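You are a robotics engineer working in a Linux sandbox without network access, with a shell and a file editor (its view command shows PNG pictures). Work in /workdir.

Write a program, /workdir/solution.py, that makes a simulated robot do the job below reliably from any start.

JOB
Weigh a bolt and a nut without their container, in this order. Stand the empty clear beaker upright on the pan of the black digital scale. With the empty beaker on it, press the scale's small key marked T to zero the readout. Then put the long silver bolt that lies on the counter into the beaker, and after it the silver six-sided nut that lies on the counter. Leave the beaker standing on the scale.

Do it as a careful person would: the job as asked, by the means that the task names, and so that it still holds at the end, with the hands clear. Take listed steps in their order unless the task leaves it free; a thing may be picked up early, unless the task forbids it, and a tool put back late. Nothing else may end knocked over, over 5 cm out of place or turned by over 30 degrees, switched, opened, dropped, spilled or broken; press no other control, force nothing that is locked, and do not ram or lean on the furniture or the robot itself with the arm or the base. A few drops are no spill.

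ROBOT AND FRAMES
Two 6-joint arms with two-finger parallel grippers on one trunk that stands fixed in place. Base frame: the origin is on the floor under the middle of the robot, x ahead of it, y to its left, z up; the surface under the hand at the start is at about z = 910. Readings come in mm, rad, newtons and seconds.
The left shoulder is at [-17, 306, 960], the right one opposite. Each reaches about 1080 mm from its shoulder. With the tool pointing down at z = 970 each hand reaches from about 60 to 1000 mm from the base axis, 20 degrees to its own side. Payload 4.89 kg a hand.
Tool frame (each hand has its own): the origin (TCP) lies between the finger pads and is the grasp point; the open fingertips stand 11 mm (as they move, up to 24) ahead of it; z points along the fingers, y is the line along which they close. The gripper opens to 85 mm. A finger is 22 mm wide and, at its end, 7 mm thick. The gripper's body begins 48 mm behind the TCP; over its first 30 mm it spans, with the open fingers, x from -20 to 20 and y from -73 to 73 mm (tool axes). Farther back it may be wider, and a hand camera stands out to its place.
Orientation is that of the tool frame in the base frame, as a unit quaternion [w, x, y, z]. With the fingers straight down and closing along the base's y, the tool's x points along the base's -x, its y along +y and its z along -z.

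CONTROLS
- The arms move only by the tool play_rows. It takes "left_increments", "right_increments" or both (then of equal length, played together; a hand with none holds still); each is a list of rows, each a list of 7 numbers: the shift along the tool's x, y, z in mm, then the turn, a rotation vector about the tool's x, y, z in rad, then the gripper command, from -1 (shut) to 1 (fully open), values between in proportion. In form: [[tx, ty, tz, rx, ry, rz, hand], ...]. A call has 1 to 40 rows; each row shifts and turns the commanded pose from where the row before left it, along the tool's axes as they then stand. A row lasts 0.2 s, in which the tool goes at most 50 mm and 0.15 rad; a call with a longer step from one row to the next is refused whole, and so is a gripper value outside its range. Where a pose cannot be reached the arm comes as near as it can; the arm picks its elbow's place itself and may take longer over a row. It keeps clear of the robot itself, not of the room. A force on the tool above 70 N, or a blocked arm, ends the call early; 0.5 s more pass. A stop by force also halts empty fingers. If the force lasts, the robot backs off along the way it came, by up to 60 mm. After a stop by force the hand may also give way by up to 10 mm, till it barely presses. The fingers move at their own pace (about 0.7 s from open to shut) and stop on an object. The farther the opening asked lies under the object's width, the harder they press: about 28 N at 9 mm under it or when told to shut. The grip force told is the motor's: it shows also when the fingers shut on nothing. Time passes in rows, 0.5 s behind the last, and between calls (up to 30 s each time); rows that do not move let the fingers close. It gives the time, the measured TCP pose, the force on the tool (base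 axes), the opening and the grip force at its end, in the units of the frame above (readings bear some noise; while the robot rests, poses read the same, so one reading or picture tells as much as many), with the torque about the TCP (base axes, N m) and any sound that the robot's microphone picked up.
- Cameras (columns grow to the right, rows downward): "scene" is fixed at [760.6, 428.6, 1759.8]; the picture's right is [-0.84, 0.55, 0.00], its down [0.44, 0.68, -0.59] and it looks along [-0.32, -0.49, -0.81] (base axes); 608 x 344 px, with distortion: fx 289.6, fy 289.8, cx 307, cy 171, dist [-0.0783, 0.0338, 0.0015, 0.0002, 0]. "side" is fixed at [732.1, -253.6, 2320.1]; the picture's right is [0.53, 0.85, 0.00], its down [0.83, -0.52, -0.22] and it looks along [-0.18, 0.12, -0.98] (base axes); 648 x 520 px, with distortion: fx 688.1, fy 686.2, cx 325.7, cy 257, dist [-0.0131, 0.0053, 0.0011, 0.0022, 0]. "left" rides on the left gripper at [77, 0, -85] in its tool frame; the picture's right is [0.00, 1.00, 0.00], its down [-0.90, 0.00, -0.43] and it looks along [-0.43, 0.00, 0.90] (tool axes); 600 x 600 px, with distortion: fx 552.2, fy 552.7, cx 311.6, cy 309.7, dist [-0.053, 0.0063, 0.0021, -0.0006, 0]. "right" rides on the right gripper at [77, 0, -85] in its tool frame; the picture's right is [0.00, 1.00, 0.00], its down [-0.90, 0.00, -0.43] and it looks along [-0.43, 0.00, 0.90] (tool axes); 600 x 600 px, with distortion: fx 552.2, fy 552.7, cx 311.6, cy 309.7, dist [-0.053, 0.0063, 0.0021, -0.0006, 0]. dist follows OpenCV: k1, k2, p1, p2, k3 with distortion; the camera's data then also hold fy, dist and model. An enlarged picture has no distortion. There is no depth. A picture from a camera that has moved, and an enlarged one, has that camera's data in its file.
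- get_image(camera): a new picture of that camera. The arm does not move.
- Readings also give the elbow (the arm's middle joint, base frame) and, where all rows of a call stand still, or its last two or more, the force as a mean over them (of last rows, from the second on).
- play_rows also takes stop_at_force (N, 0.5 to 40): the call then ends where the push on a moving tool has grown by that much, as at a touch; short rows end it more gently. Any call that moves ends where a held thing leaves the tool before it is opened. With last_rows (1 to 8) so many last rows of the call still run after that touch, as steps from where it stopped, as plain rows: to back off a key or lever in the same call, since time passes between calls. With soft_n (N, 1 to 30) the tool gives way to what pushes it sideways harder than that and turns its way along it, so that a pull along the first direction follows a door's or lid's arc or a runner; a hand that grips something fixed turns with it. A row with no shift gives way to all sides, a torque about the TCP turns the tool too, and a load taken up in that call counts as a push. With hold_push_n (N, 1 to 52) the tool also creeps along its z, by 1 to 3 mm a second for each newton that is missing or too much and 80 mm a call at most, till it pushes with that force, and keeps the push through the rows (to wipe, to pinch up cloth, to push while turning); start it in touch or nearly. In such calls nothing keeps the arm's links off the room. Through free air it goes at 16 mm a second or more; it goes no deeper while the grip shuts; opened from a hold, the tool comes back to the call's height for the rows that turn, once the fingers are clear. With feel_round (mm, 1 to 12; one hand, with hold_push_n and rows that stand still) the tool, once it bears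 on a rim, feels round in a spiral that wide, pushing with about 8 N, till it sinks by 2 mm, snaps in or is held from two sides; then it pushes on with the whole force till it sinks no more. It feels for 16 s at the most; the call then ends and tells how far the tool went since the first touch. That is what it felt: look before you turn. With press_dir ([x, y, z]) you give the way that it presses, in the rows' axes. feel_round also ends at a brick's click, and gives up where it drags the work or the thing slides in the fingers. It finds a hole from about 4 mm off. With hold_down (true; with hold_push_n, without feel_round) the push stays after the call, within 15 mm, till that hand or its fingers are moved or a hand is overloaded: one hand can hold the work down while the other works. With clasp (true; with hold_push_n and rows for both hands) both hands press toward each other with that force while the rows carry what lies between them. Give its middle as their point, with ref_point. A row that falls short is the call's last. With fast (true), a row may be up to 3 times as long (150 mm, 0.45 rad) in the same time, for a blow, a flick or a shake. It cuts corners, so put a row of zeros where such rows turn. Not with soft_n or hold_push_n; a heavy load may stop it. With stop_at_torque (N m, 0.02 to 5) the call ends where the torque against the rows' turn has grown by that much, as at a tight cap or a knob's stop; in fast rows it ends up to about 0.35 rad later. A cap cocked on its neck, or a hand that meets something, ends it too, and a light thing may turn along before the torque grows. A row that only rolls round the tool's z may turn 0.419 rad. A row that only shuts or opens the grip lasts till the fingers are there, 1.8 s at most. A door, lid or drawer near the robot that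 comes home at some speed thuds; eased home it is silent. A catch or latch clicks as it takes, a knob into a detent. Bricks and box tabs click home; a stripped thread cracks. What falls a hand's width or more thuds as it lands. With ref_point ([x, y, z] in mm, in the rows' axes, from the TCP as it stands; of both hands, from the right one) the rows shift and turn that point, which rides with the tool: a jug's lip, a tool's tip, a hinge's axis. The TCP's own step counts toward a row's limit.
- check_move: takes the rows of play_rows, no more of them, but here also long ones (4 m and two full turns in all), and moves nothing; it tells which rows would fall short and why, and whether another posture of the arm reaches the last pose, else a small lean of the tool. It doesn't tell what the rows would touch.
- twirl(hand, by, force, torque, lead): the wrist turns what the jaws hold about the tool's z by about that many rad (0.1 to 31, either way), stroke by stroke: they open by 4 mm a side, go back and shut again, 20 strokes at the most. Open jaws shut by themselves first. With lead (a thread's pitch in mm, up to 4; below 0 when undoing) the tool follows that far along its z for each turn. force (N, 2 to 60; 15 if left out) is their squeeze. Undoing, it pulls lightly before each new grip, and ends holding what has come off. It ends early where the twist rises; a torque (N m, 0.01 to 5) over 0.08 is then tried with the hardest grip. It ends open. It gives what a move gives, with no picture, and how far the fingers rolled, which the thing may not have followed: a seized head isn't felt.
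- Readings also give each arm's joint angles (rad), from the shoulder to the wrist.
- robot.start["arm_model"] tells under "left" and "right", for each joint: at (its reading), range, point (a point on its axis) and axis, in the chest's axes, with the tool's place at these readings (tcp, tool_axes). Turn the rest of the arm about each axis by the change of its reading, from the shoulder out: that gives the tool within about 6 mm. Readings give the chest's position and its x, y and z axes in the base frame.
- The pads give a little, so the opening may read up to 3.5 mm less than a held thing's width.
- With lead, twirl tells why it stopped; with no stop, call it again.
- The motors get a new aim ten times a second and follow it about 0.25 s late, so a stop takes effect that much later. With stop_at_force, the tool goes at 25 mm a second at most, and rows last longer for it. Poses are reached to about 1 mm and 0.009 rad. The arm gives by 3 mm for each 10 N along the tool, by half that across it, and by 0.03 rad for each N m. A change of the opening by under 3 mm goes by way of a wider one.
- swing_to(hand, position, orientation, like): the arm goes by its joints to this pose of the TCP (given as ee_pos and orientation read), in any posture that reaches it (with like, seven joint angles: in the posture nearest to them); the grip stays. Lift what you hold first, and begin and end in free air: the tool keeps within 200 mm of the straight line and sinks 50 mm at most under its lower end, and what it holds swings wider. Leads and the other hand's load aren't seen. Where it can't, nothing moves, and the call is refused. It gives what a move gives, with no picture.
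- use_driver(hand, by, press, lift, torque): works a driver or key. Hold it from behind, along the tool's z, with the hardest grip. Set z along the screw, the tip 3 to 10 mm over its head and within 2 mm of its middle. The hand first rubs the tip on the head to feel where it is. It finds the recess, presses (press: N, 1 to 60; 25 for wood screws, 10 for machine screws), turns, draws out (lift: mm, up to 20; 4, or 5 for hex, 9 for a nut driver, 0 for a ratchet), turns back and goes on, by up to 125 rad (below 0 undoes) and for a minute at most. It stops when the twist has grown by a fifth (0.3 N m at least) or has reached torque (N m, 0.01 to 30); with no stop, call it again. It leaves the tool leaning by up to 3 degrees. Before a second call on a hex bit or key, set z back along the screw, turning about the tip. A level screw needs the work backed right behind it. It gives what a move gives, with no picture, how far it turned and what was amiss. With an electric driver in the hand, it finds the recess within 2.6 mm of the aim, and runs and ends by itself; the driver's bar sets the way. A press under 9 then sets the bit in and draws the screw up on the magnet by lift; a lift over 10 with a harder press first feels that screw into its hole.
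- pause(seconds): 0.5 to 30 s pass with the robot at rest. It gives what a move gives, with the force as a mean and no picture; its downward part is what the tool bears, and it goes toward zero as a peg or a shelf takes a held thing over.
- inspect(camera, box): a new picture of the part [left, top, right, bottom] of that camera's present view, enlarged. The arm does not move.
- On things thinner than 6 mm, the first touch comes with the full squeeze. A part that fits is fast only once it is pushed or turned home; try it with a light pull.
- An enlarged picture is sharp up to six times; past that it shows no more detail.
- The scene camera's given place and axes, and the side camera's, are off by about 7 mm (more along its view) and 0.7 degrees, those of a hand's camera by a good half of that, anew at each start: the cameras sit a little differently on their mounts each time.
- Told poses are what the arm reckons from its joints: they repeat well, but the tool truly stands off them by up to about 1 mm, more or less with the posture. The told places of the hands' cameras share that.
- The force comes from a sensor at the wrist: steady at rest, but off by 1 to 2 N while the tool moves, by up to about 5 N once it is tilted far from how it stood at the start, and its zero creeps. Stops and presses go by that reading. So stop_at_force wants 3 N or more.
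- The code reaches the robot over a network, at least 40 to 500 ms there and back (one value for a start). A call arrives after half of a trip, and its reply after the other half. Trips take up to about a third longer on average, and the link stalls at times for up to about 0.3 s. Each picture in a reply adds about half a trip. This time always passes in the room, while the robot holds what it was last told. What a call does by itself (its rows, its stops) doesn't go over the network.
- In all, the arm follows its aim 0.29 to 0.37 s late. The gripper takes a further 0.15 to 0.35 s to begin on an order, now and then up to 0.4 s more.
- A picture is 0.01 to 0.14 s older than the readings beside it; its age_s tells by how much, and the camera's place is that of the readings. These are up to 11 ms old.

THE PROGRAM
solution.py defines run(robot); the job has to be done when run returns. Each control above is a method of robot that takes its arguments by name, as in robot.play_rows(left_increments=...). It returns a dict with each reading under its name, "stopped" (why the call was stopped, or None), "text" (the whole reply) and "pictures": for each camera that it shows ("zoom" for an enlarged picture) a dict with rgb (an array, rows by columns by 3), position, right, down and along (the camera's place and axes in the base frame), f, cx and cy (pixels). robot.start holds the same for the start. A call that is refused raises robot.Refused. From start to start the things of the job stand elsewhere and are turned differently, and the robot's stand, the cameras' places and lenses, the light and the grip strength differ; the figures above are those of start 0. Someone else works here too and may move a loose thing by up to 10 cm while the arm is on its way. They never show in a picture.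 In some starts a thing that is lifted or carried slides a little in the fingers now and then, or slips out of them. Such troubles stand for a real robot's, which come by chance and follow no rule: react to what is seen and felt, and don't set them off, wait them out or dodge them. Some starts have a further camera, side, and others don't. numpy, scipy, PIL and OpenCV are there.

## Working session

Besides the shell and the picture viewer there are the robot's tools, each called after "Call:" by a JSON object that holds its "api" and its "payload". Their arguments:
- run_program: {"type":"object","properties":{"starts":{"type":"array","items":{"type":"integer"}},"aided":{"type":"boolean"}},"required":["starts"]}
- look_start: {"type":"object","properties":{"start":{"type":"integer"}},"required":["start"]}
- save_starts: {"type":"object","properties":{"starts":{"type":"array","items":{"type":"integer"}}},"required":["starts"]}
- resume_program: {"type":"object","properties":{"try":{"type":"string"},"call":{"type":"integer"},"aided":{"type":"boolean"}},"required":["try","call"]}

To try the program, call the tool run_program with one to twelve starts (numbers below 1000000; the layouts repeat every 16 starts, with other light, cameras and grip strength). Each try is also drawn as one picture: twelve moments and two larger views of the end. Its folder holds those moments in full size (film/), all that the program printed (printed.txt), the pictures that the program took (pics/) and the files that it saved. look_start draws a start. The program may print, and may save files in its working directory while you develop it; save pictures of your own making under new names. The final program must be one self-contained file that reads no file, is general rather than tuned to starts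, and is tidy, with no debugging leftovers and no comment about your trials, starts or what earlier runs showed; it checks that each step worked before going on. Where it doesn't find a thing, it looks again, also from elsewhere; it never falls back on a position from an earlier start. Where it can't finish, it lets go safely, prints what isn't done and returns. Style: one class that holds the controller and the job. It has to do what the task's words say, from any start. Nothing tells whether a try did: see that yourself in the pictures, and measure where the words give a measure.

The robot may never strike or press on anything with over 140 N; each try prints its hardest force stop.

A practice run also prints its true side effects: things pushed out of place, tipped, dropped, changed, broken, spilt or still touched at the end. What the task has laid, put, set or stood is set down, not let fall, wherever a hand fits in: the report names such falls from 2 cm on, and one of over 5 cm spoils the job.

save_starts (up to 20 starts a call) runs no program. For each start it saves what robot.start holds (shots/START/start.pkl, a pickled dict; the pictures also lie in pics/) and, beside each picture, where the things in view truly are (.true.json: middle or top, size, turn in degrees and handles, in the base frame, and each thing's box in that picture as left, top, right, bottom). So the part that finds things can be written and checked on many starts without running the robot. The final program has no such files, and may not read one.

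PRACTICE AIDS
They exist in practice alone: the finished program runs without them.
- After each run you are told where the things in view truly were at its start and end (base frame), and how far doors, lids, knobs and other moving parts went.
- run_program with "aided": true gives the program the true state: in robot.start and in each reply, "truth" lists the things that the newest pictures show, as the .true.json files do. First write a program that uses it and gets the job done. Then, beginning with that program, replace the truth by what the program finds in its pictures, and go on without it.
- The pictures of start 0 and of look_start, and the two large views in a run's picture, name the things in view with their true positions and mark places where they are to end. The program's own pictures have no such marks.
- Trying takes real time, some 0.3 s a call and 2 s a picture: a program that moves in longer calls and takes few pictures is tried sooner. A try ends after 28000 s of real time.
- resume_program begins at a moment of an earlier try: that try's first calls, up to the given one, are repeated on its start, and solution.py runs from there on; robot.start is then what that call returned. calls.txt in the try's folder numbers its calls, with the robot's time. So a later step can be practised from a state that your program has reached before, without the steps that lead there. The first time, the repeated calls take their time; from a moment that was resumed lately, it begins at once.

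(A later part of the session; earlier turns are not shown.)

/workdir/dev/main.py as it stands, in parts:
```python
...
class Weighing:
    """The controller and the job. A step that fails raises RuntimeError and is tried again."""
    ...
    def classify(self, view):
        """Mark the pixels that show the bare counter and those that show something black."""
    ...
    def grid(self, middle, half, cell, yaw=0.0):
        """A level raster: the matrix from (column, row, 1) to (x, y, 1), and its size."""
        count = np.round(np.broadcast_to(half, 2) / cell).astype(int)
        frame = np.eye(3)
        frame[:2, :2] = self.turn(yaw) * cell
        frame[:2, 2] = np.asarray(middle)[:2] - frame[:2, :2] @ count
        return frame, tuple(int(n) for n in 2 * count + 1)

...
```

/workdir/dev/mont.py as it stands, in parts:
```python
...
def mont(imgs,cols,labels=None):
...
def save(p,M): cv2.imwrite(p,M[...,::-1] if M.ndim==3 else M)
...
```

```bash
cd /workdir; sed -n 480,1100p dev/main.py
```

```text
        fit = optimize.least_squares(misfit, np.append(np.zeros(6), self.scale), x_scale="jac")
        self.require(np.abs(fit.fun[6:]).max() < 5, "the views of the scale disagree")
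        self.mount[hand], self.scale, self.clearance = fit.x[:6], fit.x[6:], None

    def scale_guesses(self):
        if self.scale is not None:
            yield self.scale
        fixed = (self.look(camera) for camera in self.robot.start["pictures"] if camera not in SIDE)
        for view in itertools.chain(fixed, self.views[:6], self.sweep((500, 0))):
            score, guess = self.spot_scale(view)
            if score > 0.15:
                yield guess

    def locate(self, name):
        """Get a fresh, close sight of a thing: where it last was, else wherever it may be."""
        height = BEAKER_HEIGHT if name == "beaker" else 0.0
        checked = []
        for hint in self.hints(name):
            if any(np.linalg.norm(hint["place"] - place) < 15 for place in checked[1:]):
                continue
            checked.append(hint["place"])
            view = self.look_at(np.append(hint["place"], hint["level"] + height), 290 - height / 2)
            if view and self.sight(name, view):
                return
        raise RuntimeError(f"the {name} is not found")

    def hints(self, name):
        last = self.things.get(name)
        if last:
            yield last
        earlier = [] if last else self.views[::-1]
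        for view in itertools.chain(earlier, self.sweep(last["place"] if last else (800, 150))):
            yield from self.detect(name, view)

    def sweep(self, near):
        """Views of the whole counter, nearest first; then of the pan round the beaker."""
        spots = sorted(itertools.product((480, 760), range(-700, 701, 280)),
                       key=lambda spot: np.linalg.norm(np.subtract(spot, near)))
        looks = [((*spot, COUNTER), 450, None) for spot in spots]
        if self.beaker_stands:
            middle = self.things["beaker"]["place"]
            looks[2:2] = [((*middle - self.turn(yaw) @ (50, 0), SCALE_TOP), 290, yaw)
                          for yaw in (-2.4, -1.2, 0.0, 1.2, 2.4) if self.dropped]
        for point, distance, yaw in looks:
            view = self.look_at(np.array(point), distance, yaw=yaw)
            if view:
                yield view

    def sight(self, name, view):
        """Note where a thing is, if the view shows it."""
        found = self.detect(name, view)
        if found:
            self.things[name], self.clearance = found[0], None
        return bool(found)

    def detect(self, name, view):
        """What looks like that thing on the counter or the scale, the likeliest first."""
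        found = []
        for level in (COUNTER, SCALE_TOP):
            z = level + (RIM_HEIGHT if name == "beaker" else 4)
            middle = self.to_plane(view, view["lens"][None, :2, 2], z)[0]
            height = view["place"][2] - z
            reach, cell = 0.8 * height, max(height / 450, 0.4)
            if name == "beaker":
                rim = self.find_rim(view, middle, reach, z, cell)
                if rim["score"] > (0.4 if level == COUNTER else 0.2):
                    found.append(dict(rim, level=level))
            else:
                grid = self.grid(middle, reach, cell)
                blobs = self.blobs(view, grid, z, self.contrast(view, grid, level) > 1, name)
                found += [dict(blob, level=level, score=-np.linalg.norm(blob["place"] - middle))
                          for blob in blobs]
        found = [thing for thing in found if thing["level"] == self.level_at(thing["place"])]
        return sorted(found, key=lambda thing: -thing["score"])

    # ---------------------------------------------------------------- reading pictures

    @staticmethod
    def colour(rgb):
        """Lightness, warmth and tint on a log scale, so that shade changes only the first."""
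        mix = np.float32([[1 / 3, 1, 1], [1 / 3, 0, -1.6], [1 / 3, -1, 0.6]])
        return np.log(np.float32(rgb) + 10) @ mix

    @staticmethod
    def lightness(rgb):
        return np.log(rgb.mean(axis=2, dtype=np.float32) + 10)

    @staticmethod
    def morph(image, operation, radius):
        disc = cv2.getStructuringElement(cv2.MORPH_ELLIPSE, (2 * round(radius) + 1,) * 2)
        if image.dtype == bool:
            return cv2.morphologyEx(np.uint8(image), operation, disc) > 0
        return cv2.morphologyEx(image, operation, disc)

    def classify(self, view):
        """Mark the pixels that show the bare counter and those that show something black."""
        colour, unhidden = self.colour(cv2.medianBlur(view["rgb"], 5)), self.unhidden(view)
        sample = colour[unhidden][::37]
        view["wood"] = np.median(sample[sample[:, 0] > np.percentile(sample[:, 0], 90) - 0.45], 0)
        woods = [other["wood"] for other in self.views if other["camera"] == view["camera"]]
        light, warmth, tint = cv2.split(colour - np.median(woods, axis=0))
        bare = (light > -0.9) & (np.abs(warmth) < 0.12) & (np.abs(tint) < 0.07)
        labels, _ = ndimage.label((cv2.medianBlur(np.uint8(bare), 7) > 0) & unhidden)
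        pixel = (view["place"][2] - COUNTER) / view["lens"][0, 0]
        large = np.bincount(labels.ravel()) * pixel ** 2 > 50 ** 2
        view["bare"] = large[labels] & (labels > 0)
        view["black"] = (light < -1.0) & (warmth < 0) & unhidden

    def unhidden(self, view):
        """The pixels that the camera's own fingers do not cover."""
        hulls = []
        if view["camera"] in SIDE:
            (place, axes), inner, tip = view["pose"], view["gap"] / 2, self.tip_ahead(view["gap"])
            slack = 1.5 if view["camera"] in self.mount else 8.0
            for side, (thick, wide, front, back) in itertools.product(
                    (-1, 1), ((11, 14, 0, 40), (20, 40, 38, 70))):
                box = itertools.product((-thick - slack, thick + slack),
                                        (side * (inner - slack), side * (inner + wide + slack)),
                                        (tip - front + slack, tip - back))
                hulls.append(place + np.array(list(box)) @ axes.T)
        return ~self.covered(view, hulls)

    def covered(self, view, hulls):
        mask = np.zeros(view["rgb"].shape[:2], np.uint8)
        for points in hulls:
            cv2.fillConvexPoly(mask, cv2.convexHull(np.int32(self.to_pixels(view, points))), 1)
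        return mask > 0

    def spot_scale(self, view):
        """The best match, and its score, for a dark slab with a light window in one end."""
        grid = self.grid((650, 0), (480, 800), 4.0)
        light = self.lightness(self.flatten(view, grid, SCALE_TOP))
        seen = np.float32(self.flatten(view, grid, SCALE_TOP, self.unhidden(view)))
        offsets = self.cells(self.grid((0, 0), 152, 4.0))

        def mean(image, zone):
            return cv2.filter2D(image, -1, np.float32(zone / zone.sum()))

        matches = []
        for yaw in np.radians(range(-180, 180, 10)):
            local = offsets @ self.turn(yaw)
            edge = self.outside(local, SCALE_HALF, SCALE_CORNER)
            window = self.outside(local + SCALE_MIDDLE, READOUT_HALF)
            around = (edge > 8) & (edge < 22)
            ground = mean(light, around)
            uneven = np.sqrt(np.maximum(mean(light ** 2, around) - ground ** 2, 0))
            darker = ground - mean(light, (edge > -12) & (edge < 0))
            lighter = mean(light, window < -2) - mean(light, (window > 2) & (window < 10))
            score = np.sqrt(np.maximum(darker, 0) * np.maximum(lighter, 0)) - uneven
            _, top, _, cell = cv2.minMaxLoc(score * (mean(seen, edge < 0) > 0.8))
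            readout = self.on_grid(grid, cell) - self.turn(yaw) @ SCALE_MIDDLE
            matches.append((top, np.append(readout, yaw)))
        return max(matches, key=lambda match: match[0])

    def find_readout(self, view, near):
        """Find the light window with the key's mark beside it, and note them in the view."""
        cell = 0.3
        grid = self.grid(near, 130, cell)
        grey = self.flatten(view, grid, SCALE_TOP).mean(axis=2, dtype=np.float32)
        grey = cv2.GaussianBlur(grey, (0, 0), 1)
        seen = self.flatten(view, grid, SCALE_TOP, self.unhidden(view))
        dark, light = np.percentile(grey[seen], (8, 92))
        for share in (0.45, 0.3, 0.6):
            bright = np.uint8((grey > dark + share * (light - dark)) & seen)
            outlines = cv2.findContours(bright, cv2.RETR_LIST, cv2.CHAIN_APPROX_SIMPLE)[0]
            boxes = [cv2.minAreaRect(outline) for outline in outlines]
            windows = [box for box in boxes
                       if np.abs(np.sort(box[1]) * cell / 2 / READOUT_HALF - 1).max() < 0.12]
            keys = [self.on_grid(grid, box[0]) for box in boxes
                    if min(box[1]) * cell > 5 and max(box[1]) * cell < 13]
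            for window, key, flip in itertools.product(windows, keys, (0, 180)):
                middle, (first, second) = self.on_grid(grid, window[0]), window[1]
                yaw = self.wrap(np.radians(window[2] + 90 * (first > second) + flip))
                marks = middle + MARKS @ self.turn(yaw).T
                if np.linalg.norm(key - marks[4]) < 6:
                    corners = self.on_grid(grid, cv2.boxPoints(window))
                    order = np.linalg.norm(marks[:4, None] - corners, axis=2).argmin(axis=1)
                    marks = np.insert(np.vstack([corners[order], key]), 2, SCALE_TOP, axis=1)
                    view.update(scale=np.append(middle, yaw), marks=self.to_pixels(view, marks))
                    return True
        return False

    def glyphs(self, view):
        """The dark figures of the readout; the text runs from the last row to the first."""
        grid = self.grid(view["scale"], READOUT_HALF - 0.9, 0.3, view["scale"][2])
        grey = cv2.cvtColor(self.flatten(view, grid, SCALE_TOP), cv2.COLOR_RGB2GRAY)
        return cv2.GaussianBlur(grey, (0, 0), 1) < np.percentile(grey, (2, 70)).mean()

    def shows_zero(self, view):
        """Whether a single figure stands before the unit, with one hole nearly its own height."""
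        labels, _ = ndimage.label(self.glyphs(view))
        signs = [labels[box] == index for index, box in enumerate(ndimage.find_objects(labels), 1)]
        signs = [sign for sign in signs if sign.sum() > 40 and min(sign.shape) > 3]
        if len(signs) != 2:
            return False
        holes = ndimage.find_objects(ndimage.label(ndimage.binary_fill_holes(signs[1]) ^ signs[1])[0])
        return any(hole[1].stop - hole[1].start > 0.5 * signs[1].shape[1] for hole in holes)

    def find_rim(self, view, near, reach, z, cell=0.5):
        """The best match for a thin dark ring at height z; its yaw is the way of the spout."""
        grid = self.grid(near, reach + 44, cell)
        light = self.lightness(self.flatten(view, grid, z))
        light = cv2.GaussianBlur(light, (0, 0), max(0.4 / cell, 0.6))
        seen = np.float32(self.flatten(view, grid, z, self.unhidden(view)))
        dark = np.minimum(self.morph(light, cv2.MORPH_BLACKHAT, 2.5 / cell) / 0.25, 1) * seen
        off = np.linalg.norm(self.cells(self.grid((0, 0), 42, cell)), axis=2) - RIM_RADIUS

        def mean(band):
            band = np.float32(band / band.sum())
            return cv2.filter2D(dark, -1, band) / np.maximum(cv2.filter2D(seen, -1, band), 0.35)

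        match = mean(np.exp(-(off / 0.9) ** 2)) - mean(np.exp(-(np.abs(off) - 4) ** 2))
        edge = round(44 / cell)
        _, score, _, best = cv2.minMaxLoc(match[edge:-edge, edge:-edge])
        column, row = np.add(best, edge)
        yaws, fan = np.radians(range(0, 360, 3)), np.radians(range(-12, 13, 2))

        def darkness(radius):
            ray = radius / cell * np.exp(1j * (yaws[:, None] + fan))
            return ndimage.map_coordinates(dark, [row + ray.imag, column + ray.real], order=1)

        spout = darkness(RIM_RADIUS + 4.2 - 9 * np.abs(fan)) - 0.5 * darkness(RIM_RADIUS)
        return dict(place=self.on_grid(grid, (column, row)), score=score, length=0.0,
                    yaw=yaws[spout.mean(axis=1).argmax()])

    def contrast(self, view, grid, level):
        """How much each cell stands out from the counter or pan around it; over 1 is clear."""
        cell, z = grid[0][0, 0], level + 4
        if level == COUNTER:
            other = ~self.flatten(view, grid, z, view["bare"] | ~self.unhidden(view))
            ground = ~self.morph(other, cv2.MORPH_OPEN, 13 / cell)
        else:
            ground = self.outside(self.to_scale(self.cells(grid)) - PAN_MIDDLE, PAN_HALF + 8) < 0
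        ground &= self.flatten(view, grid, z, self.unhidden(view) & ~self.behind_glass(view))
        ground = self.morph(ground, cv2.MORPH_ERODE, 1.2 / cell)
        if not ground.any():
            return np.zeros(ground.shape)
        nearest = ndimage.distance_transform_edt(~ground, return_distances=False, return_indices=True)
        rgb = self.flatten(view, grid, z)[tuple(nearest)]
        off = (cv2.GaussianBlur(self.colour(rgb), (0, 0), max(0.5 / cell, 0.7))
               - self.colour(cv2.medianBlur(rgb, 2 * round(20 / cell) + 1)))
        return np.hypot(off[..., 0] / 0.3, np.minimum(off[..., 1], 0) / 0.11) * ground

    def behind_glass(self, view):
        beaker = self.things["beaker"]
        return self.covered(view, [[(*beaker["place"] + self.turn(yaw) @ (BEAKER_RADIUS + 1, 0), z)
                                    for yaw in np.radians(range(0, 360, 15))
                                    for z in beaker["level"] + np.array([0, BEAKER_HEIGHT])]])

    def change(self, before, view, grid, z):
        """How much each cell differs between two views from one pose; over 1 is clear."""
        was, now = (cv2.GaussianBlur(self.colour(self.flatten(each, grid, z)), (0, 0), 1.2)
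                    for each in (before, view))
        now -= np.median(now - was, axis=(0, 1))
        off = now - np.clip(now, self.morph(was, cv2.MORPH_ERODE, 2),
                            self.morph(was, cv2.MORPH_DILATE, 2))
        seen = self.flatten(view, grid, z, self.unhidden(view))
        return np.hypot(off[..., 0] / 0.18, off[..., 1] / 0.1) * seen

    def blobs(self, view, grid, z, mask, part):
        """The patches of a mask that have a part's size; a pad fits along their yaw."""
        cell, limits = grid[0][0, 0], PARTS[part]
        light = cv2.GaussianBlur(self.lightness(self.flatten(view, grid, z)), (0, 0), 0.5 / cell)
        slope = ndimage.sobel(light, 1) + 1j * ndimage.sobel(light, 0)
        seen = self.flatten(view, grid, z, self.unhidden(view))
        labels, _ = ndimage.label(self.morph(mask, cv2.MORPH_CLOSE, 1.5 / cell))
        areas = np.bincount(labels.ravel()) * cell ** 2
        found = []
        for index in np.flatnonzero((areas > 65) & (areas < 700)):
            points = self.on_grid(grid, np.argwhere(labels == index)[:, ::-1])
            axis = np.linalg.eigh(np.cov(points.T))[1][:, 1]
< truncated lines 273-328 >
...act(size, 1)).T
        beside, tops = [self.clearance[row, column]], [COUNTER + LAYERS[1:]]
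        if self.scale is not None:
            beside.append(self.off_scale(points[:, :2]))
            tops.append(SCALE_TOP)
        if with_beaker and "beaker" in self.things:
            beaker = self.things["beaker"]
            beside.append(np.linalg.norm(points[:, :2] - beaker["place"], axis=1) - BEAKER_RADIUS - 1)
            tops.append(beaker["level"] + BEAKER_HEIGHT)
        beside, above = np.column_stack(beside), points[:, 2:] - np.hstack(tops)
        return np.hypot(np.maximum(beside, 0), np.maximum(above, 0)).min(axis=1)

    def free_spot(self, hand):
        """The nearest place on the counter with room all round and well within reach."""
        cells = self.cells(self.map)[::4, ::4].reshape(-1, 2)
        room = self.distances(np.insert(cells, 2, COUNTER, axis=1))
        reach = np.linalg.norm(cells - self.shoulder[hand][:2], axis=1)
        cells = cells[(room > 60) & (cells[:, 0] > self.front + 100) & (reach < 830)]
        self.require(len(cells), "the counter has no free spot")
        return cells[np.linalg.norm(cells - self.aim[hand][0][:2], axis=1).argmin()]

    def room(self, hand, pose, gap=None):
        """The clearance of hand and arm in a pose; minus infinity where it is out of reach."""
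        arm = self.arm(hand, pose)
        if arm is None:
            return -np.inf
        gap = self.width(hand) if gap is None else gap
        pad, tip = gap / 2, self.tip_ahead(gap)
        knuckle, crank = np.array([pad + 26, tip - 51]), np.array([min(58 + gap / 5, 63), -66 - gap / 3.6])
        finger = [(7.5, pad + 3.5, tip - 3.5, 3.5), (4, pad + 7, tip - 14, 7), (4, pad + 7, tip - 28, 7),
                  (7, pad + 9, tip - 43, 7.5), *((7, *at, 8) for at in np.linspace(knuckle, crank, 4))]
        balls = [np.multiply(ball, (x, y, 1, 1)) for ball in finger for x in (-1, 1) for y in (-1, 1)]
        balls += [(0, y, z, 21) for y in (-21, 21) for z in (-68, -90)]
        balls += [(0, 0, -z, 42) for z in (125, 165, 205, 245, 275)]
        balls = np.array(balls + [(82, 0, -101, 21), (55, 0, -114, 10)])
        centres = np.vstack([pose[0] + balls[:, :3] @ pose[1].T, arm])
        radii = np.append(balls[:, 3], np.full(len(arm), 48.0))
        beaker = self.things.get("beaker")
        in_hand = self.load is not None and self.load["name"] == "beaker"
        astride = gap > 80 and beaker and np.linalg.norm(pose[0][:2] - beaker["place"]) < 5
        if in_hand:
            centres, radii = np.vstack([centres, pose[0]]), np.append(radii, BEAKER_RADIUS + 4)
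        return (self.distances(centres, not (in_hand or astride)) - radii).min()

    def cheapest(self, options):
        """Of (cost, hand, opening, poses, choice), the best choice and its clearance."""
        best = (np.inf, None, -np.inf)
        for cost, hand, gap, poses, choice in sorted(options, key=lambda option: option[0]):
            if cost >= best[0]:
                break
            rooms = np.array([ROOM] + [self.room(hand, pose, gap) for pose in poses])
            lack = ROOM - np.minimum(rooms, ROOM)
            cost += 3 * lack.max() + 3 * lack.mean() + 25 * max(3 - rooms.min(), 0)
            if cost < best[0]:
                best = (cost, choice, rooms.min())
        return best[1:]

    def best_pose(self, hand, places, pitches, yaw=None):
        """The pose at the first of some places, turned so that the hand has room at them all."""
        options = []
        for turn, pitch in itertools.product(np.radians(range(-180, 180, 15)), pitches):
            wanted = self.yaw_of(self.aim[hand]) if yaw is None else yaw
            axes = self.pointing_down(wanted + turn, pitch)
            poses = [(place, axes) for place in places(axes)]
            cost = 10 * abs(self.wrap(turn, np.pi)) + 3 * self.swing(hand, poses[0]) + 300 * pitch
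            options.append((cost, hand, None, poses, poses[0]))
        pose, room = self.cheapest(options)
        self.require(room > 0, "the hand cannot get there")
        return pose

    # ---------------------------------------------------------------- moving

    def pose(self, hand):
        w, x, y, z = self.readings[f"{hand}_orientation"]
        return np.array(self.readings[f"{hand}_ee_pos"], float), Rotation.from_quat([x, y, z, w]).as_matrix()

    def width(self, hand):
        return self.readings[f"{hand}_grip_width"]

    def rest_pose(self, hand, aside=540.0):
        return np.array([380.0, SIDE[hand] * aside, COUNTER + 350]), self.pointing_down(0, 0)

    def park(self, hand, aside=540.0):
        self.travel(hand, self.rest_pose(hand, aside))

    def at_work(self):
        """The hand that is not parked."""
        return max(SIDE, key=lambda hand: np.linalg.norm(self.aim[hand][0] - self.rest_pose(hand)[0]))

    def make_way_for(self, hand):
        self.park("left" if hand == "right" else "right")

    def travel(self, hand, goal):
        """Go to a pose by the shortest clear way: straight, or higher up and nearer the robot."""
        start = self.aim[hand]
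        if self.rows_between(hand, start, goal, FREE_STEP) < 0.05:
            return self.move(hand, goal)
        routes = [[start, goal]]
        for rise, pull in itertools.product((0, 25, 55, 100, 170), (0, 90, 220)):
            z = max(start[0][2], goal[0][2]) + rise
            vias = [(np.array([min(x, max(x - pull, 380)), y, z]), axes)
                    for (x, y, _), axes in (start, goal)]
            routes.append([start, *vias, goal])
        options = []
        for route in routes:
            poses = []
            for a, b in itertools.pairwise(route):
                count = int(np.ceil(self.rows_between(hand, a, b, 20.0)))
                poses += self.between(hand, a, b, np.linspace(0, 1, count + 1)[1:])
            options.append((0.5 * len(poses) + len(route), hand, None, poses, route))
        route, room = self.cheapest(options)
        tightest = min(self.room(hand, start), self.room(hand, goal), 4)
        self.require(room > tightest - 3, "there is no clear way for the arm")
        for pose in route[1:]:
            self.move(hand, pose, CARRY_STEP if self.load else FREE_STEP)

    def move(self, hand, goal, step=FREE_STEP, **guard):
        """Go straight to a pose. With a guard, tell whether a touch stopped the hand."""
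        start = self.aim[hand]
        count = self.rows_between(hand, start, goal, step)
        if count * step < 0.4:
            return False
        shares = np.linspace(0, 1, int(np.ceil(count)) + 1)
        if not guard:
            shares = np.convolve(np.pad(shares, (2, 3), "edge"), np.ones(3) / 3, "valid")
        rows = [[*a[1].T @ (b[0] - a[0]), *Rotation.from_matrix(a[1].T @ b[1]).as_rotvec()]
                for a, b in itertools.pairwise(self.between(hand, start, goal, shares))]
        stopped = any(self.play(hand, rows[at:at + 40], **guard) for at in range(0, len(rows), 40))
        reached = self.pose(hand)
        arrived = not stopped and self.rows_between(hand, reached, goal, 16.0) < 0.25
        self.aim[hand] = self.between(hand, goal, reached, [0.3])[0] if arrived else reached
        if self.load and self.width(self.load["hand"]) < max(self.load["width"] - 8, 2.5):
            name, self.load = self.load["name"], None
            place = (reached[0] if name == "beaker" else (start[0] + reached[0]) / 2)[:2]
            self.things[name] = dict(self.things[name], place=place, level=self.level_at(place))
            self.set_gap(hand, OPEN if name == "beaker" else 0.0)
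            self.move(hand, self.raised(reached, max(COUNTER + 155 - reached[0][2], 0)), 15)
            raise RuntimeError(f"the {name} slipped out of the fingers")
        self.require(arrived or (stopped and guard), f"the {hand} hand did not get to its pose")
        return stopped

    def play(self, hand, rows, **guard):
        grip = 2 * self.gap[hand] / OPEN - 1
        rows = [[float(value) for value in (*row, grip)] for row in rows]
        self.readings = self.robot.play_rows(**{f"{hand}_increments": rows}, **guard)
        return bool(self.readings["stopped"])

    def set_gap(self, hand, gap):
        if gap != self.gap[hand]:
            self.gap[hand] = gap
            if self.play(hand, np.zeros((1, 6))):
                self.aim[hand] = self.pose(hand)

    def between(self, hand, start, goal, shares):
        """Poses on the straight way, turning the way round that the wrist allows."""
        first, last = self.heading(hand, start), self.heading(hand, goal)
        lean = Rotation.from_euler("z", -first) * Rotation.from_matrix(start[1])
        change = (lean.inv() * Rotation.from_euler("z", -last) * Rotation.from_matrix(goal[1]))
        shares = np.reshape(shares, (-1, 1))
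        if not len(shares):
            return []
        turns = (Rotation.from_euler("z", first + shares * (last - first)) * lean
                 * Rotation.from_rotvec(shares * change.as_rotvec()))
        return list(zip(start[0] + shares * (goal[0] - start[0]), turns.as_matrix()))

    def rows_between(self, hand, start, goal, step):
        swing = self.heading(hand, goal) - self.heading(hand, start)
        swung = Rotation.from_euler("z", swing).as_matrix() @ start[1]
        lean = Rotation.from_matrix(swung.T @ goal[1]).magnitude()
        return max(np.linalg.norm(goal[0] - start[0]) / step, np.hypot(swing, lean) / TURN_STEP)

    # ---------------------------------------------------------------- the robot's geometry

    @staticmethod
    def pointing_down(yaw, pitch):
        """Tool axes with level pads; at yaw 0 the camera is toward the robot, pitch leans out."""
        return Rotation.from_euler("ZY", [yaw, np.pi - pitch]).as_matrix()

    @staticmethod
    def yaw_of(pose):
        return np.arctan2(-pose[1][0, 1], pose[1][1, 1])

    @staticmethod
    def raised(pose, height):
        return pose[0] + (0, 0, height), pose[1]

    @staticmethod
    def tip_ahead(gap):
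        """How far the fingertips stand ahead of the TCP at an opening."""
        return np.sqrt(57.5 ** 2 - (gap / 2 - 5.7) ** 2) - 33.3

    def pan_angle(self, hand, pose):
        x, y, _ = pose[0] - WRIST_BEHIND * pose[1][:, 2] - self.shoulder[hand]
        return np.arctan2(y, x) + SIDE[hand] * np.arcsin(min(WRIST_ASIDE / np.hypot(x, y), 1))

    def heading(self, hand, pose):
        """The tool's yaw, counted through the wrist's range without a jump."""
        pan = self.pan_angle(hand, pose)
        return pan + self.wrap(self.yaw_of(pose) - pan)

    def swing(self, hand, pose):
        return abs(self.heading(hand, pose) - self.heading(hand, self.aim[hand]))

    def arm(self, hand, pose):
        """Points along the wrist and the forearm, or None where the pose is out of reach."""
        pan, shoulder = self.pan_angle(hand, pose), self.shoulder[hand]
        ahead = np.array([np.cos(pan), np.sin(pan), 0])
        left = np.array([-np.sin(pan), np.cos(pan), 0])
        link = np.cross(pose[1][:, 2], left)
        link /= np.linalg.norm(link)
        bend = pose[0] - WRIST_BEHIND * pose[1][:, 2] - WRIST_LINK * link
        end = bend + SIDE[hand] * WRIST_ASIDE * left
        out, up = (end - shoulder) @ ahead, end[2] - shoulder[2]
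        span = np.hypot(out, up)
        if out < 40 or span > UPPER_ARM + FOREARM - 12 or abs(self.heading(hand, pose) - pan) > 2.9:
            return None
        rise = np.arctan2(up, out) + np.arccos(
            (span ** 2 + UPPER_ARM ** 2 - FOREARM ** 2) / (2 * span * UPPER_ARM))
        elbow = shoulder + UPPER_ARM * (np.cos(rise) * ahead + (0, 0, np.sin(rise)))
        return np.vstack([np.linspace(bend + 50 * link, bend - 25 * link, 3), (bend + end) / 2,
                          end + SIDE[hand] * 20 * left, np.linspace(end, elbow, 8)])

    # ---------------------------------------------------------------- plane and camera geometry

    @staticmethod
    def turn(angle):
        return np.array([[np.cos(angle), -np.sin(angle)], [np.sin(angle), np.cos(angle)]])

    @staticmethod
    def wrap(angle, period=2 * np.pi):
        return (angle + period / 2) % period - period / 2

    @staticmethod
    def outside(points, half, corner=0.0):
        """Signed distance from a rectangle about the origin with rounded corners."""
        x, y = np.moveaxis(np.abs(points) - half + corner, -1, 0)
        return np.hypot(np.maximum(x, 0), np.maximum(y, 0)) + np.minimum(np.maximum(x, y), 0) - corner

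    def from_scale(self, point):
        return self.scale[:2] + self.turn(self.scale[2]) @ point

    def to_scale(self, points):
        return (points - self.scale[:2]) @ self.turn(self.scale[2])

    def off_scale(self, points):
        return self.outside(self.to_scale(points) - SCALE_MIDDLE, SCALE_HALF, SCALE_CORNER)

    def level_at(self, place):
        return SCALE_TOP if self.off_scale(place) < 0 else COUNTER

    def grid(self, middle, half, cell, yaw=0.0):
        """A level raster: the matrix from (column, row, 1) to (x, y, 1), and its size."""
        count = np.round(np.broadcast_to(half, 2) / cell).astype(int)
        frame = np.eye(3)
        frame[:2, :2] = self.turn(yaw) * cell
        frame[:2, 2] = np.asarray(middle)[:2] - frame[:2, :2] @ count
        return frame, tuple(int(n) for n in 2 * count + 1)

    @staticmethod
    def on_grid(grid, cells):
        return np.asarray(cells, float) @ grid[0][:2, :2].T + grid[0][:2, 2]

    def cells(self, grid):
        return self.on_grid(grid, np.dstack(np.meshgrid(*map(np.arange, grid[1]))))

    def projection(self, view, mount=None):
        if mount is None:
            mount = self.mount.get(view["camera"], np.zeros(6))
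        axes = view["axes"] @ Rotation.from_rotvec(mount[3:]).as_matrix()
        place = view["place"] + view["axes"] @ mount[:3]
        return view["lens"] @ axes.T @ np.column_stack([np.eye(3), -place])

    def homography(self, view, z, mount=None):
        return self.projection(view, mount) @ np.array([[1, 0, 0], [0, 1, 0], [0, 0, z], [0, 0, 1]])

    def to_pixels(self, view, points):
        seen = np.insert(np.asarray(points), 3, 1, axis=1) @ self.projection(view).T
        return seen[:, :2] / np.maximum(seen[:, 2:], 1.0)

    def to_plane(self, view, pixels, z, mount=None):
        points = np.insert(pixels, 2, 1, axis=1) @ np.linalg.inv(self.homography(view, z, mount)).T
        return points[:, :2] / points[:, 2:]

    def flatten(self, view, grid, z, mask=None):
        """The picture, or a mask of its pixels, laid out on a raster at height z."""
        matrix, flags = self.homography(view, z) @ grid[0], cv2.WARP_INVERSE_MAP
        if mask is None:
            return cv2.warpPerspective(view["rgb"], matrix, grid[1], flags=flags | cv2.INTER_LINEAR,
                                       borderMode=cv2.BORDER_REPLICATE)
        return cv2.warpPerspective(mask.view(np.uint8), matrix, grid[1], flags=flags) > 0


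def run(robot):
    Weighing(robot).run()
```

```bash
cd /workdir; cat dev/debug.py; wc runs/007_start4/log.txt; cut -c1-200 runs/007_start4/log.txt | head -150
```

```text
import pickle, time, traceback
NAMES = {'beaker': 'lab beaker', 'bolt': '40 mm M5 bolt', 'nut': 'M8 nut'}
class Debug(Weighing):
    def __init__(s, robot):
        np.set_printoptions(precision=1, suppress=True, linewidth=200)
        s.truth = {}; s.was = {}; s.lines = []
        super().__init__(robot); s.note(robot.start)
    def log(s, *a): s.lines.append(f"{s.readings['time']:6.1f} " + ' '.join(map(str, a)))
    def note(s, r):
        for x in r.get('truth') or []: s.truth[x['name']] = x
        for n in (*NAMES.values(), 'kitchen scale', 'insulating tape', 'small carton'):
            o = s.truth.get(n)
            if o:
                v = (o['centre'], o['yaw'], o['tilt'])
                if n in s.was and s.was[n] != v: s.log('        TRUE', n, v)
                s.was[n] = v
    def play(s, hand, rows, **g):
        out = super().play(hand, rows, **g); r = s.readings; p = s.pose(hand)
        s.log('  ', hand[0], len(rows), p[0], 'yaw %.0f lean %.0f' % (np.degrees(s.yaw_of(p)), np.degrees(np.arccos(min(1, -p[1][2, 2])))), 'w', s.width(hand), g.get('stop_at_force', ''), (r['stopped'] or '')[:75], r.get('heard') or '')
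        s.note(r); return out
    def look(s, camera, reply=None):
        reply = reply or s.robot.get_image(camera=camera); s.note(reply)
        v = super().look(camera, reply); v['truth'] = dict(s.truth); v['t'] = s.readings['time']; v['things'] = dict(s.things)
        s.log('   look', camera, len(s.views) - 1); return v
    def detect(s, name, view):
        f = super().detect(name, view); view.setdefault('asked', []).append(name)
        t = view['truth'].get(NAMES[name])
        s.log('   detect', name, 'in', [i for i, v in enumerate(s.views) if v is view], [(x['place'], round(float(np.degrees(x['yaw']))), x['level'], round(float(x['score']), 2), round(float(x['length']), 1)) for x in f], 'true', t and (t['centre'], t['yaw']))
        return f
    def plan_grasp(s, name, hover):
        c = super().plan_grasp(name, hover); s.log('   plan', name, c[0], c[1][0], 'gap', c[2], 'room %.1f' % s.room(c[0], c[1], c[2])); return c
    def beaker_sunk(s, hand):
        x = super().beaker_sunk(hand); s.log('   sunk', x); return x
    def calibrate(s, hand):
        super().calibrate(hand); s.log('CAL', hand, s.mount[hand][:3], np.degrees(s.mount[hand][3:]), s.scale)
    def attempt(s, name, step):
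        def wrapped():
            try: step()
            except RuntimeError as e: s.log('TROUBLE', e); raise
        s.log('STEP', name); return super().attempt(name, wrapped)
def run(robot):
    d = Debug(robot)
    try: d.run()
    finally:
        open('log.txt', 'w').write('\n'.join(d.lines) + '\n')
        for v in d.views:
            v['rgb'] = cv2.imencode('.png', v['rgb'])[1]; v.pop('bare'); v.pop('black')
        pickle.dump(dict(views=d.views, mount=d.mount, scale=d.scale, things=d.things, shoulder=d.shoulder), open('views.pkl', 'wb'))
        print('cpu %.0f' % time.process_time())
  338  3839 20495 runs/007_start4/log.txt
   0.0 STEP find the scale
   0.0    look left 0
   0.0    look right 1
   3.0    l 9 [ 379.6  540.4 1260.2] yaw -0 lean 0 w 85.0   
   3.0    look left 2
   7.6    r 13 [ 379.2 -540.2 1260. ] yaw -0 lean 0 w 85.0   
   7.6    look right 3
  11.9    l 11 [ 379.3  220.1 1259.8] yaw -0 lean 0 w 85.0   
  11.9    look left 4
  11.9    look scene 4
  16.6    l 5 [ 358.2  140.3 1260.2] yaw -0 lean 0 w 85.0   
  19.0    l 6 [ 357.6  140.1 1168.3] yaw -0 lean 0 w 85.0   
  19.0    look left 5
  23.2    l 11 [ 419.    97.4 1063.9] yaw 57 lean 0 w 85.0   
  23.2    look left 6
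  28.9    l 18 [ 419.3  145.5 1063.8] yaw -57 lean 0 w 85.0   
  28.9    look left 7
  28.9 CAL left [-0.3 -3.4  4.5] [-0.3  0.1 -0.1] [433.5 140.1  -0. ]
  33.5    l 13 [ 380.1  539.6 1259.7] yaw -0 lean 0 w 85.0   
  36.9    r 11 [ 380.2 -219.8 1259.5] yaw -0 lean 0 w 85.0   
  36.9    look right 8
  39.7    l 4 [ 380.1  539.7 1259.7] yaw -0 lean 0 w 85.0   
  43.3    r 12 [ 356.   139.8 1167.9] yaw -0 lean 0 w 85.0   
  43.3    look right 9
  46.2    l 4 [ 380.2  540.1 1259.8] yaw -0 lean 0 w 85.0   
  49.7    r 11 [ 420.   148.1 1064.3] yaw -57 lean 0 w 85.0   
  49.7    look right 10
  55.3    r 18 [ 419.3  100.7 1064.2] yaw 57 lean 0 w 85.0   
  55.3    look right 11
  55.3 CAL right [-3.2 -1.1 -8.9] [-0.1  0.   0. ] [433.9 139.6  -0. ]
  55.3 STEP stand the beaker on the scale
  55.3    detect beaker in [11] [] true ([601.0, -174.0, 957.0], 175.0)
  55.3    detect beaker in [10] [] true ([601.0, -174.0, 957.0], 175.0)
  55.3    detect beaker in [9] [] true ([601.0, -174.0, 957.0], 175.0)
  55.3    detect beaker in [8] [(array([ 599.7, -176. ]), 357, 910.0, 0.78, 0.0)] true ([601.0, -174.0, 957.0], 175.0)
  60.6    r 11 [ 572.6 -176.  1139.7] yaw -0 lean 0 w 85.0   
  60.6    look right 12
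  60.6    detect beaker in [12] [(array([ 598.4, -175.5]), 354, 910.0, 0.81, 0.0)] true ([601.0, -174.0, 957.0], 175.0)
  60.6    plan beaker right [ 598.4 -175.5  980. ] gap 85.0 room 122.6
  64.2    r 6 [ 598.7 -175.3 1037.8] yaw -6 lean 0 w 85.0   
  64.2    look right 13
  64.2    detect beaker in [13] [(array([ 598.7, -175.4]), 354, 910.0, 0.77, 0.0)] true ([601.0, -174.0, 957.0], 175.0)
  68.7    r 12 [ 598.9 -175.3  980.8] yaw -6 lean 0 w 85.0 3.5  
  68.7    look right 14
  68.7    detect beaker in [14] [(array([ 598.4, -174.9]), 0, 910.0, 0.93, 0.0)] true ([601.0, -174.0, 957.0], 175.0)
  71.5    r 1 [ 598.9 -175.2  981.2] yaw -6 lean 0 w 70.0   
  71.5         TRUE lab beaker ([601.0, -175.0, 957.0], 175.0, 0)
  73.8    r 5 [ 598.9 -175.2  994.4] yaw -6 lean 0 w 70.0   
  73.8         TRUE lab beaker ([601.0, -175.0, 971.0], 175.0, 0)
  73.8    look right 15
  73.8    sunk 8.0
  76.9    r 4 [ 599.2 -175.4 1001.9] yaw -6 lean 0 w 70.0   
  76.9         TRUE lab beaker ([601.0, -175.0, 978.0], 175.0, 0)
  80.3    r 11 [ 562.7    8.8 1002.1] yaw -6 lean 0 w 70.0   
  80.3         TRUE lab beaker ([564.0, 9.0, 978.0], 175.0, 0)
  82.5    r 5 [ 562.9    8.4 1017.9] yaw -6 lean 0 w 70.0   
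  82.5         TRUE lab beaker ([564.0, 8.0, 994.0], 175.0, 0)
  82.5         TRUE lab beaker ([565.0, 8.0, 994.0], 175.0, 0)
  82.5    look right 16
  82.5    sunk 10.0
  82.5 TROUBLE the beaker slid in the fingers
  90.1    r 30 [562.9   8.6 981. ] yaw -6 lean 0 w 70.0 3 stopped in row 27 (right hand): the force on the tool changed by as much as 
  90.1         TRUE lab beaker ([565.0, 8.0, 957.0], 175.0, 0)
  91.8    r 1 [562.9   8.6 981. ] yaw -6 lean 0 w 85.0   
  94.4    r 7 [ 563.     8.7 1039.2] yaw -6 lean 0 w 85.0   
  94.4 STEP stand the beaker on the scale
  97.0    r 6 [ 535.2    8.2 1139. ] yaw -0 lean 0 w 85.0   
  97.0    look right 17
  97.0    detect beaker in [17] [(array([562.4,   7.2]), 354, 910.0, 0.75, 0.0)] true ([565.0, 8.0, 957.0], 175.0)
  97.0    plan beaker right [562.4   7.2 980. ] gap 85.0 room 41.1
 100.7    r 6 [ 562.3    7.  1037.8] yaw -6 lean 0 w 85.0   
 100.7    look right 18
 100.7    detect beaker in [18] [(array([562.5,   7.8]), 354, 910.0, 0.72, 0.0)] true ([565.0, 8.0, 957.0], 175.0)
 105.2    r 12 [562.8   8.1 980.7] yaw -6 lean 0 w 85.0 3.5  
 105.2    look right 19
 105.2    detect beaker in [19] [(array([562.3,   7.6]), 0, 910.0, 0.87, 0.0)] true ([565.0, 8.0, 957.0], 175.0)
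 108.0    r 1 [562.8   8.1 981. ] yaw -6 lean 0 w 70.0   
 110.6    r 6 [ 562.6    8.  1010.1] yaw -6 lean 0 w 70.0   
 110.6         TRUE lab beaker ([564.0, 8.0, 987.0], 175.0, 0)
 110.6    look right 20
 110.6    sunk 8.0
 113.7    r 4 [ 562.6    8.  1018.6] yaw -6 lean 0 w 70.0   
 113.7         TRUE lab beaker ([565.0, 8.0, 995.0], 175.0, 0)
 115.7    r 4 [ 558.3   33.1 1017.8] yaw -6 lean 0 w 70.0   
 115.7         TRUE lab beaker ([560.0, 33.0, 994.0], 175.0, 0)
 115.7    look right 21
 115.7    sunk 8.0
 119.6    r 8 [ 537.2  139.6 1018.5] yaw -6 lean 0 w 70.0   
 119.6         TRUE lab beaker ([539.0, 139.0, 995.0], 175.0, 1)
 123.7    r 30 [537.8 139.4 999. ] yaw -6 lean 0 w 70.0 3 stopped in row 16 (right hand): the force on the tool changed by as much as 
 123.7         TRUE lab beaker ([540.0, 139.0, 976.0], 175.0, 0)
 125.5    r 1 [537.8 139.4 999.1] yaw -6 lean 0 w 85.0   
 125.5         TRUE lab beaker ([540.0, 140.0, 975.0], 175.0, 0)
 128.1    r 7 [ 537.8  139.2 1057.2] yaw -6 lean 0 w 85.0   
 130.7    r 6 [ 511.   139.3 1156.7] yaw -0 lean 0 w 85.0   
 130.7    look right 22
 130.7    detect beaker in [22] [(array([538.2, 138.7]), 354, 928.0, 0.49, 0.0)] true ([540.0, 140.0, 975.0], 175.0)
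 130.7 STEP zero the readout
 134.8    r 7 [ 399.2  139.3 1077.9] yaw -0 lean 0 w 85.0   
 134.8    look right 23
 138.0    r 1 [ 399.2  139.4 1077.9] yaw -0 lean 0 w 0.0   
 140.5    r 6 [434.7  84.3 967.1] yaw -0 lean 0 w 0.0   
 144.2    r 13 [434.1  84.5 952.9] yaw -0 lean 0 w 0.0 6 stopped in row 13 (right hand): the force on the tool changed by as much as click
 146.2    r 4 [434.   84.4 986.2] yaw -0 lean 0 w 0.0   
 148.6    r 6 [ 399.2  139.9 1077. ] yaw -0 lean 0 w 0.0   
 150.8    r 1 [ 399.3  139.9 1077. ] yaw -0 lean 0 w 85.0   
 150.8    look right 24
 150.8 STEP put the bolt into the beaker
 156.7    r 19 [ 379.1 -539.9 1260.7] yaw -0 lean 0 w 85.0   
 160.8    l 15 [ 537.6  106.  1127.1] yaw -90 lean 26 w 85.0   
 160.8    look left 25
 160.8    detect bolt in [25] [(array([608.3, 140. ]), 89, 928.0, -71.82, 39.8)] true ([414.0, 493.0, 914.0], -105.0)
 164.6    l 7 [ 599.5  187.2 1104.4] yaw -80 lean 0 w 85.0   
 164.6    look left 26
 164.6    detect bolt in [26] [(array([608.9, 142.3]), 89, 928.0, -2.76, 39.2)] true ([414.0, 493.0, 914.0], -105.0)
 172.0    l 24 [ 603.9   77.7 1139.5] yaw 86 lean 0 w 85.0   
 172.0    look left 27
 176.5    l 11 [ 664.6  109.  1140.5] yaw 149 lean 0 w 85.0   
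 176.5    look left 28
 176.5    plan bolt left [609.5 143.4 953. ] gap 35.42477796076938 room 0.6
 179.7    l 1 [ 664.5  108.9 1140.6] yaw 149 lean 0 w 35.7   
 184.1    l 15 [ 610.   143.7 1140.1] yaw 59 lean 20 w 35.7   
 186.6    l 7 [609.6 143.4 984.2] yaw 59 lean 20 w 35.7   
 186.6    look left 29
 186.6    detect bolt in [29] [(array([609. , 139.8]), 89, 928.0, -28.46, 38.3)] true ([414.0, 493.0, 914.0], -105.0)
 186.6    plan bolt left [609.6 140.9 953. ] gap 35.42477796076938 room 0.6
 190.0    l 4 [609.8 140.9 984.4] yaw 59 lean 20 w 35.7   
 190.0    look left 30
 190.0    detect bolt in [30] [(array([609. , 139.6]), 89, 928.0, -30.36, 38.6)] true ([414.0, 493.0, 914.0], -105.0)
 193.3    l 6 [610.  140.8 958. ] yaw 59 lean 20 w 35.7 3.5  
 195.6    l 8 [609.9 140.9 953.6] yaw 59 lean 20 w 35.7 3 stopped in row 6 (left hand): the force on the tool changed by as much as w 
 197.6    l 4 [610.1 140.7 956.2] yaw 59 lean 20 w 35.7   
 197.6    look left 31
 197.6    detect bolt in [31] [] true ([414.0, 493.0, 914.0], -105.0)
 200.5    l 1 [610.1 140.7 956.1] yaw 59 lean 20 w 0.0   
 202.5    l 1 [610.1 140.7 956.1] yaw 59 lean 20 w 36.0   
 204.6    l 5 [610.  140.9 984.5] yaw 59 lean 20 w 36.0   
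 204.6 TROUBLE the fingers missed the bolt
 204.6 STEP put the bolt into the beaker
 207.3    l 6 [ 609.8  141.1 1105.2] yaw 59 lean 20 w 36.0   
 210.0    l 7 [ 572.3  108.5 1104.8] yaw 40 lean 0 w 36.0   
 212.2    l 1 [ 572.4  108.6 1104.8] yaw 40 lean 0 w 85.0   
 212.2    look left 32
 212.2    detect bolt in [32] [(array([607.9, 139.6]), 89, 928.0, -5.55, 39.4)] true ([414.0, 493.0, 914.0], -105.0)
 212.2    plan bolt left [608.7 140.9 953.6] gap 27.424777960769383 room 0.6
 215.7    l 1 [ 572.4  108.6 1104.8] yaw 40 lean 0 w 27.6   
 217.9    l 5 [ 572.5  108.6 1159.3] yaw 40 lean 0 w 27.6   
 220.5    l 7 [ 608.7  141.2 1160.2] yaw 59 lean 20 w 27.6   
 223.1    l 7 [608.9 140.5 985.6] yaw 59 lean 20 w 27.6   
 223.1    look left 33
```

```bash
cd /workdir; sed -n 750,810p dev/main.py; cat dev/mont.py; cat > dev/replay.py <<'EOF'
"""offline access to a run's views"""
import sys, pickle, types, numpy as np, cv2
sys.path.insert(0, '/workdir/dev')
import main
from main import *
from mont import mont, save
np.set_printoptions(precision=1, suppress=True, linewidth=200)
NAMES = {'beaker': 'lab beaker', 'bolt': '40 mm M5 bolt', 'nut': 'M8 nut'}
def load(run):
    d = pickle.load(open(f'/workdir/runs/{run}/views.pkl', 'rb'))
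    w = Weighing.__new__(Weighing)
    w.mount, w.scale, w.things, w.shoulder = d['mount'], d['scale'], d['things'], d['shoulder']
    w.views = []; w.load = None; w.clearance = None; w.front = None
    w.map = w.grid((650, 0), (480, 950), 3.0)
    w.dropped = False; w.before = None
    for v in d['views']:
        v['rgb'] = cv2.imdecode(v['rgb'], 1); w.views.append(v); w.classify(v)
    return w
EOF
python3 - <<'EOF'
import sys; sys.path.insert(0,'/workdir/dev')
from replay import *
w=load('007_start4')
ids=[14,15,16,25,26,29]
save(mont([w.views[i]['rgb'] for i in ids],3,[str(i) for i in ids]),'/workdir/dev/m.png')
EOF
```

```text
            points = self.on_grid(grid, np.argwhere(labels == index)[:, ::-1])
            axis = np.linalg.eigh(np.cov(points.T))[1][:, 1]
            yaw, period = np.arctan2(axis[1], axis[0]), np.pi
            low, high = np.percentile(points @ self.turn(yaw), (1, 99), axis=0)
            place, (length, width) = self.turn(yaw) @ (low + high) / 2, high - low
            patch = self.morph(labels == index, cv2.MORPH_DILATE, 2 / cell)
            if not (limits["length"][0] < length < limits["length"][1]
                    and limits["width"][0] < width < limits["width"][1] and seen[patch].all()):
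                continue
            if part == "nut":
                ways, weights = np.angle(slope[patch]), np.abs(slope[patch]) ** 2
                six, four = (np.sum(weights * np.exp(1j * fold * ways)) for fold in (6, 4))
                if abs(six) > abs(four):
                    yaw, period = np.angle(six) / 6 + np.pi / 2, np.pi / 3
            found.append(dict(place=place, yaw=yaw, period=period, length=length))
        return found

    # ---------------------------------------------------------------- obstacles

    def build_map(self):
        """Space is free where a camera has seen the counter through it, and above that.

        What is left counts as an obstacle; only large black ones reach into the top layer.
        The scale and the beaker are left out, since their shapes are known.
        """
        cells, cell = self.cells(self.map), self.map[0][0, 0]

        def anywhere(mask, height):
            return np.any([self.flatten(view, self.map, COUNTER + height, view[mask])
                           for view in self.views if view["place"][2] > COUNTER + height + 30], 0)

        free, black = anywhere("bare", 0), anywhere("black", 0)
        counts = free.sum(axis=0)
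        self.front = cells[0, np.argmax(counts > 0.5 * counts.max()), 0]
        free |= cells[..., 0] < self.front + 30
        if self.scale is not None:
            apart = self.off_scale(cells)
            free |= (apart < 5) | ((apart < 35) & black)
        for name, thing in self.things.items():
            local = (cells - thing["place"]) @ self.turn(thing["yaw"])
            half = {"beaker": (42, 42), "bolt": (28, 8), "nut": (12, 12)}[name]
            free |= self.outside(local, np.array(half), half[1]) < 0
        tall = self.morph(black & ~free, cv2.MORPH_CLOSE, 9 / cell)
        tall = ndimage.binary_propagation(self.morph(tall, cv2.MORPH_ERODE, 30 / cell), mask=tall)
        self.clearance = []
        for height in LAYERS[:-1]:
            free |= anywhere("bare", height) | (~tall & (height == LAYERS[-2]))
            open_space = np.uint8(self.morph(free, cv2.MORPH_CLOSE, 1))
            self.clearance.append(cv2.distanceTransform(open_space, cv2.DIST_L2, 5))
        self.clearance = np.minimum(np.dstack(self.clearance), 1000) * cell - cell / 2

    def distances(self, points, with_beaker=True):
        """Each point's distance from the nearest thing that stands on the counter."""
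        if self.clearance is None:
            self.build_map()
        frame, size = self.map
        index = np.round((points[:, :2] - frame[:2, 2]) / frame[0, 0]).astype(int)
        column, row = np.clip(index, 0, np.subtract(size, 1)).T
        beside, tops = [self.clearance[row, column]], [COUNTER + LAYERS[1:]]
        if self.scale is not None:
            beside.append(self.off_scale(points[:, :2]))
import pickle,cv2,numpy as np,sys
def mont(imgs,cols,labels=None):
    h=max(i.shape[0] for i in imgs); w=max(i.shape[1] for i in imgs)
    rows=(len(imgs)+cols-1)//cols
    M=np.zeros((rows*h,cols*w,3),np.uint8)
    for k,i in enumerate(imgs):
        i=np.ascontiguousarray(i).copy()
        if i.ndim==2: i=np.dstack([i]*3)
        if labels: cv2.putText(i,str(labels[k]),(4,18),0,0.6,(255,0,0),2)
        M[k//cols*h:k//cols*h+i.shape[0],k%cols*w:k%cols*w+i.shape[1]]=i
    return M
def save(p,M): cv2.imwrite(p,M[...,::-1] if M.ndim==3 else M)
if __name__=='__main__':
    D=[pickle.load(open(f'shots/{s}/start.pkl','rb')) for s in range(16)]
    for c in ['scene']:
        for h in range(2):
            save(f'dev/{c}{h}.png',mont([d['pictures'][c]['rgb'] for d in D[h*8:h*8+8]],2,list(range(h*8,h*8+8))))
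    for c in ['side','left','right']:
        save(f'dev/{c}.png',mont([cv2.resize(d['pictures'][c]['rgb'],None,fx=.65,fy=.65,interpolation=cv2.INTER_AREA) for d in D],4,list(range(16))))Traceback (most recent call last):
  File "<stdin>", line 5, in <module>
  File "/workdir/dev/mont.py", line 12, in save
    def save(p,M): cv2.imwrite(p,M[...,::-1] if M.ndim==3 else M)
                                                ^^^^^^
AttributeError: 'str' object has no attribute 'ndim'
```

```bash
cd /workdir; python3 - <<'EOF'
import sys; sys.path.insert(0,'/workdir/dev')
from replay import *
w=load('007_start4')
ids=[14,15,16,25,26,29]
save('/workdir/dev/m.png',mont([w.views[i]['rgb'] for i in ids],3,[str(i) for i in ids]))
EOF
```

```text
(no output)
```

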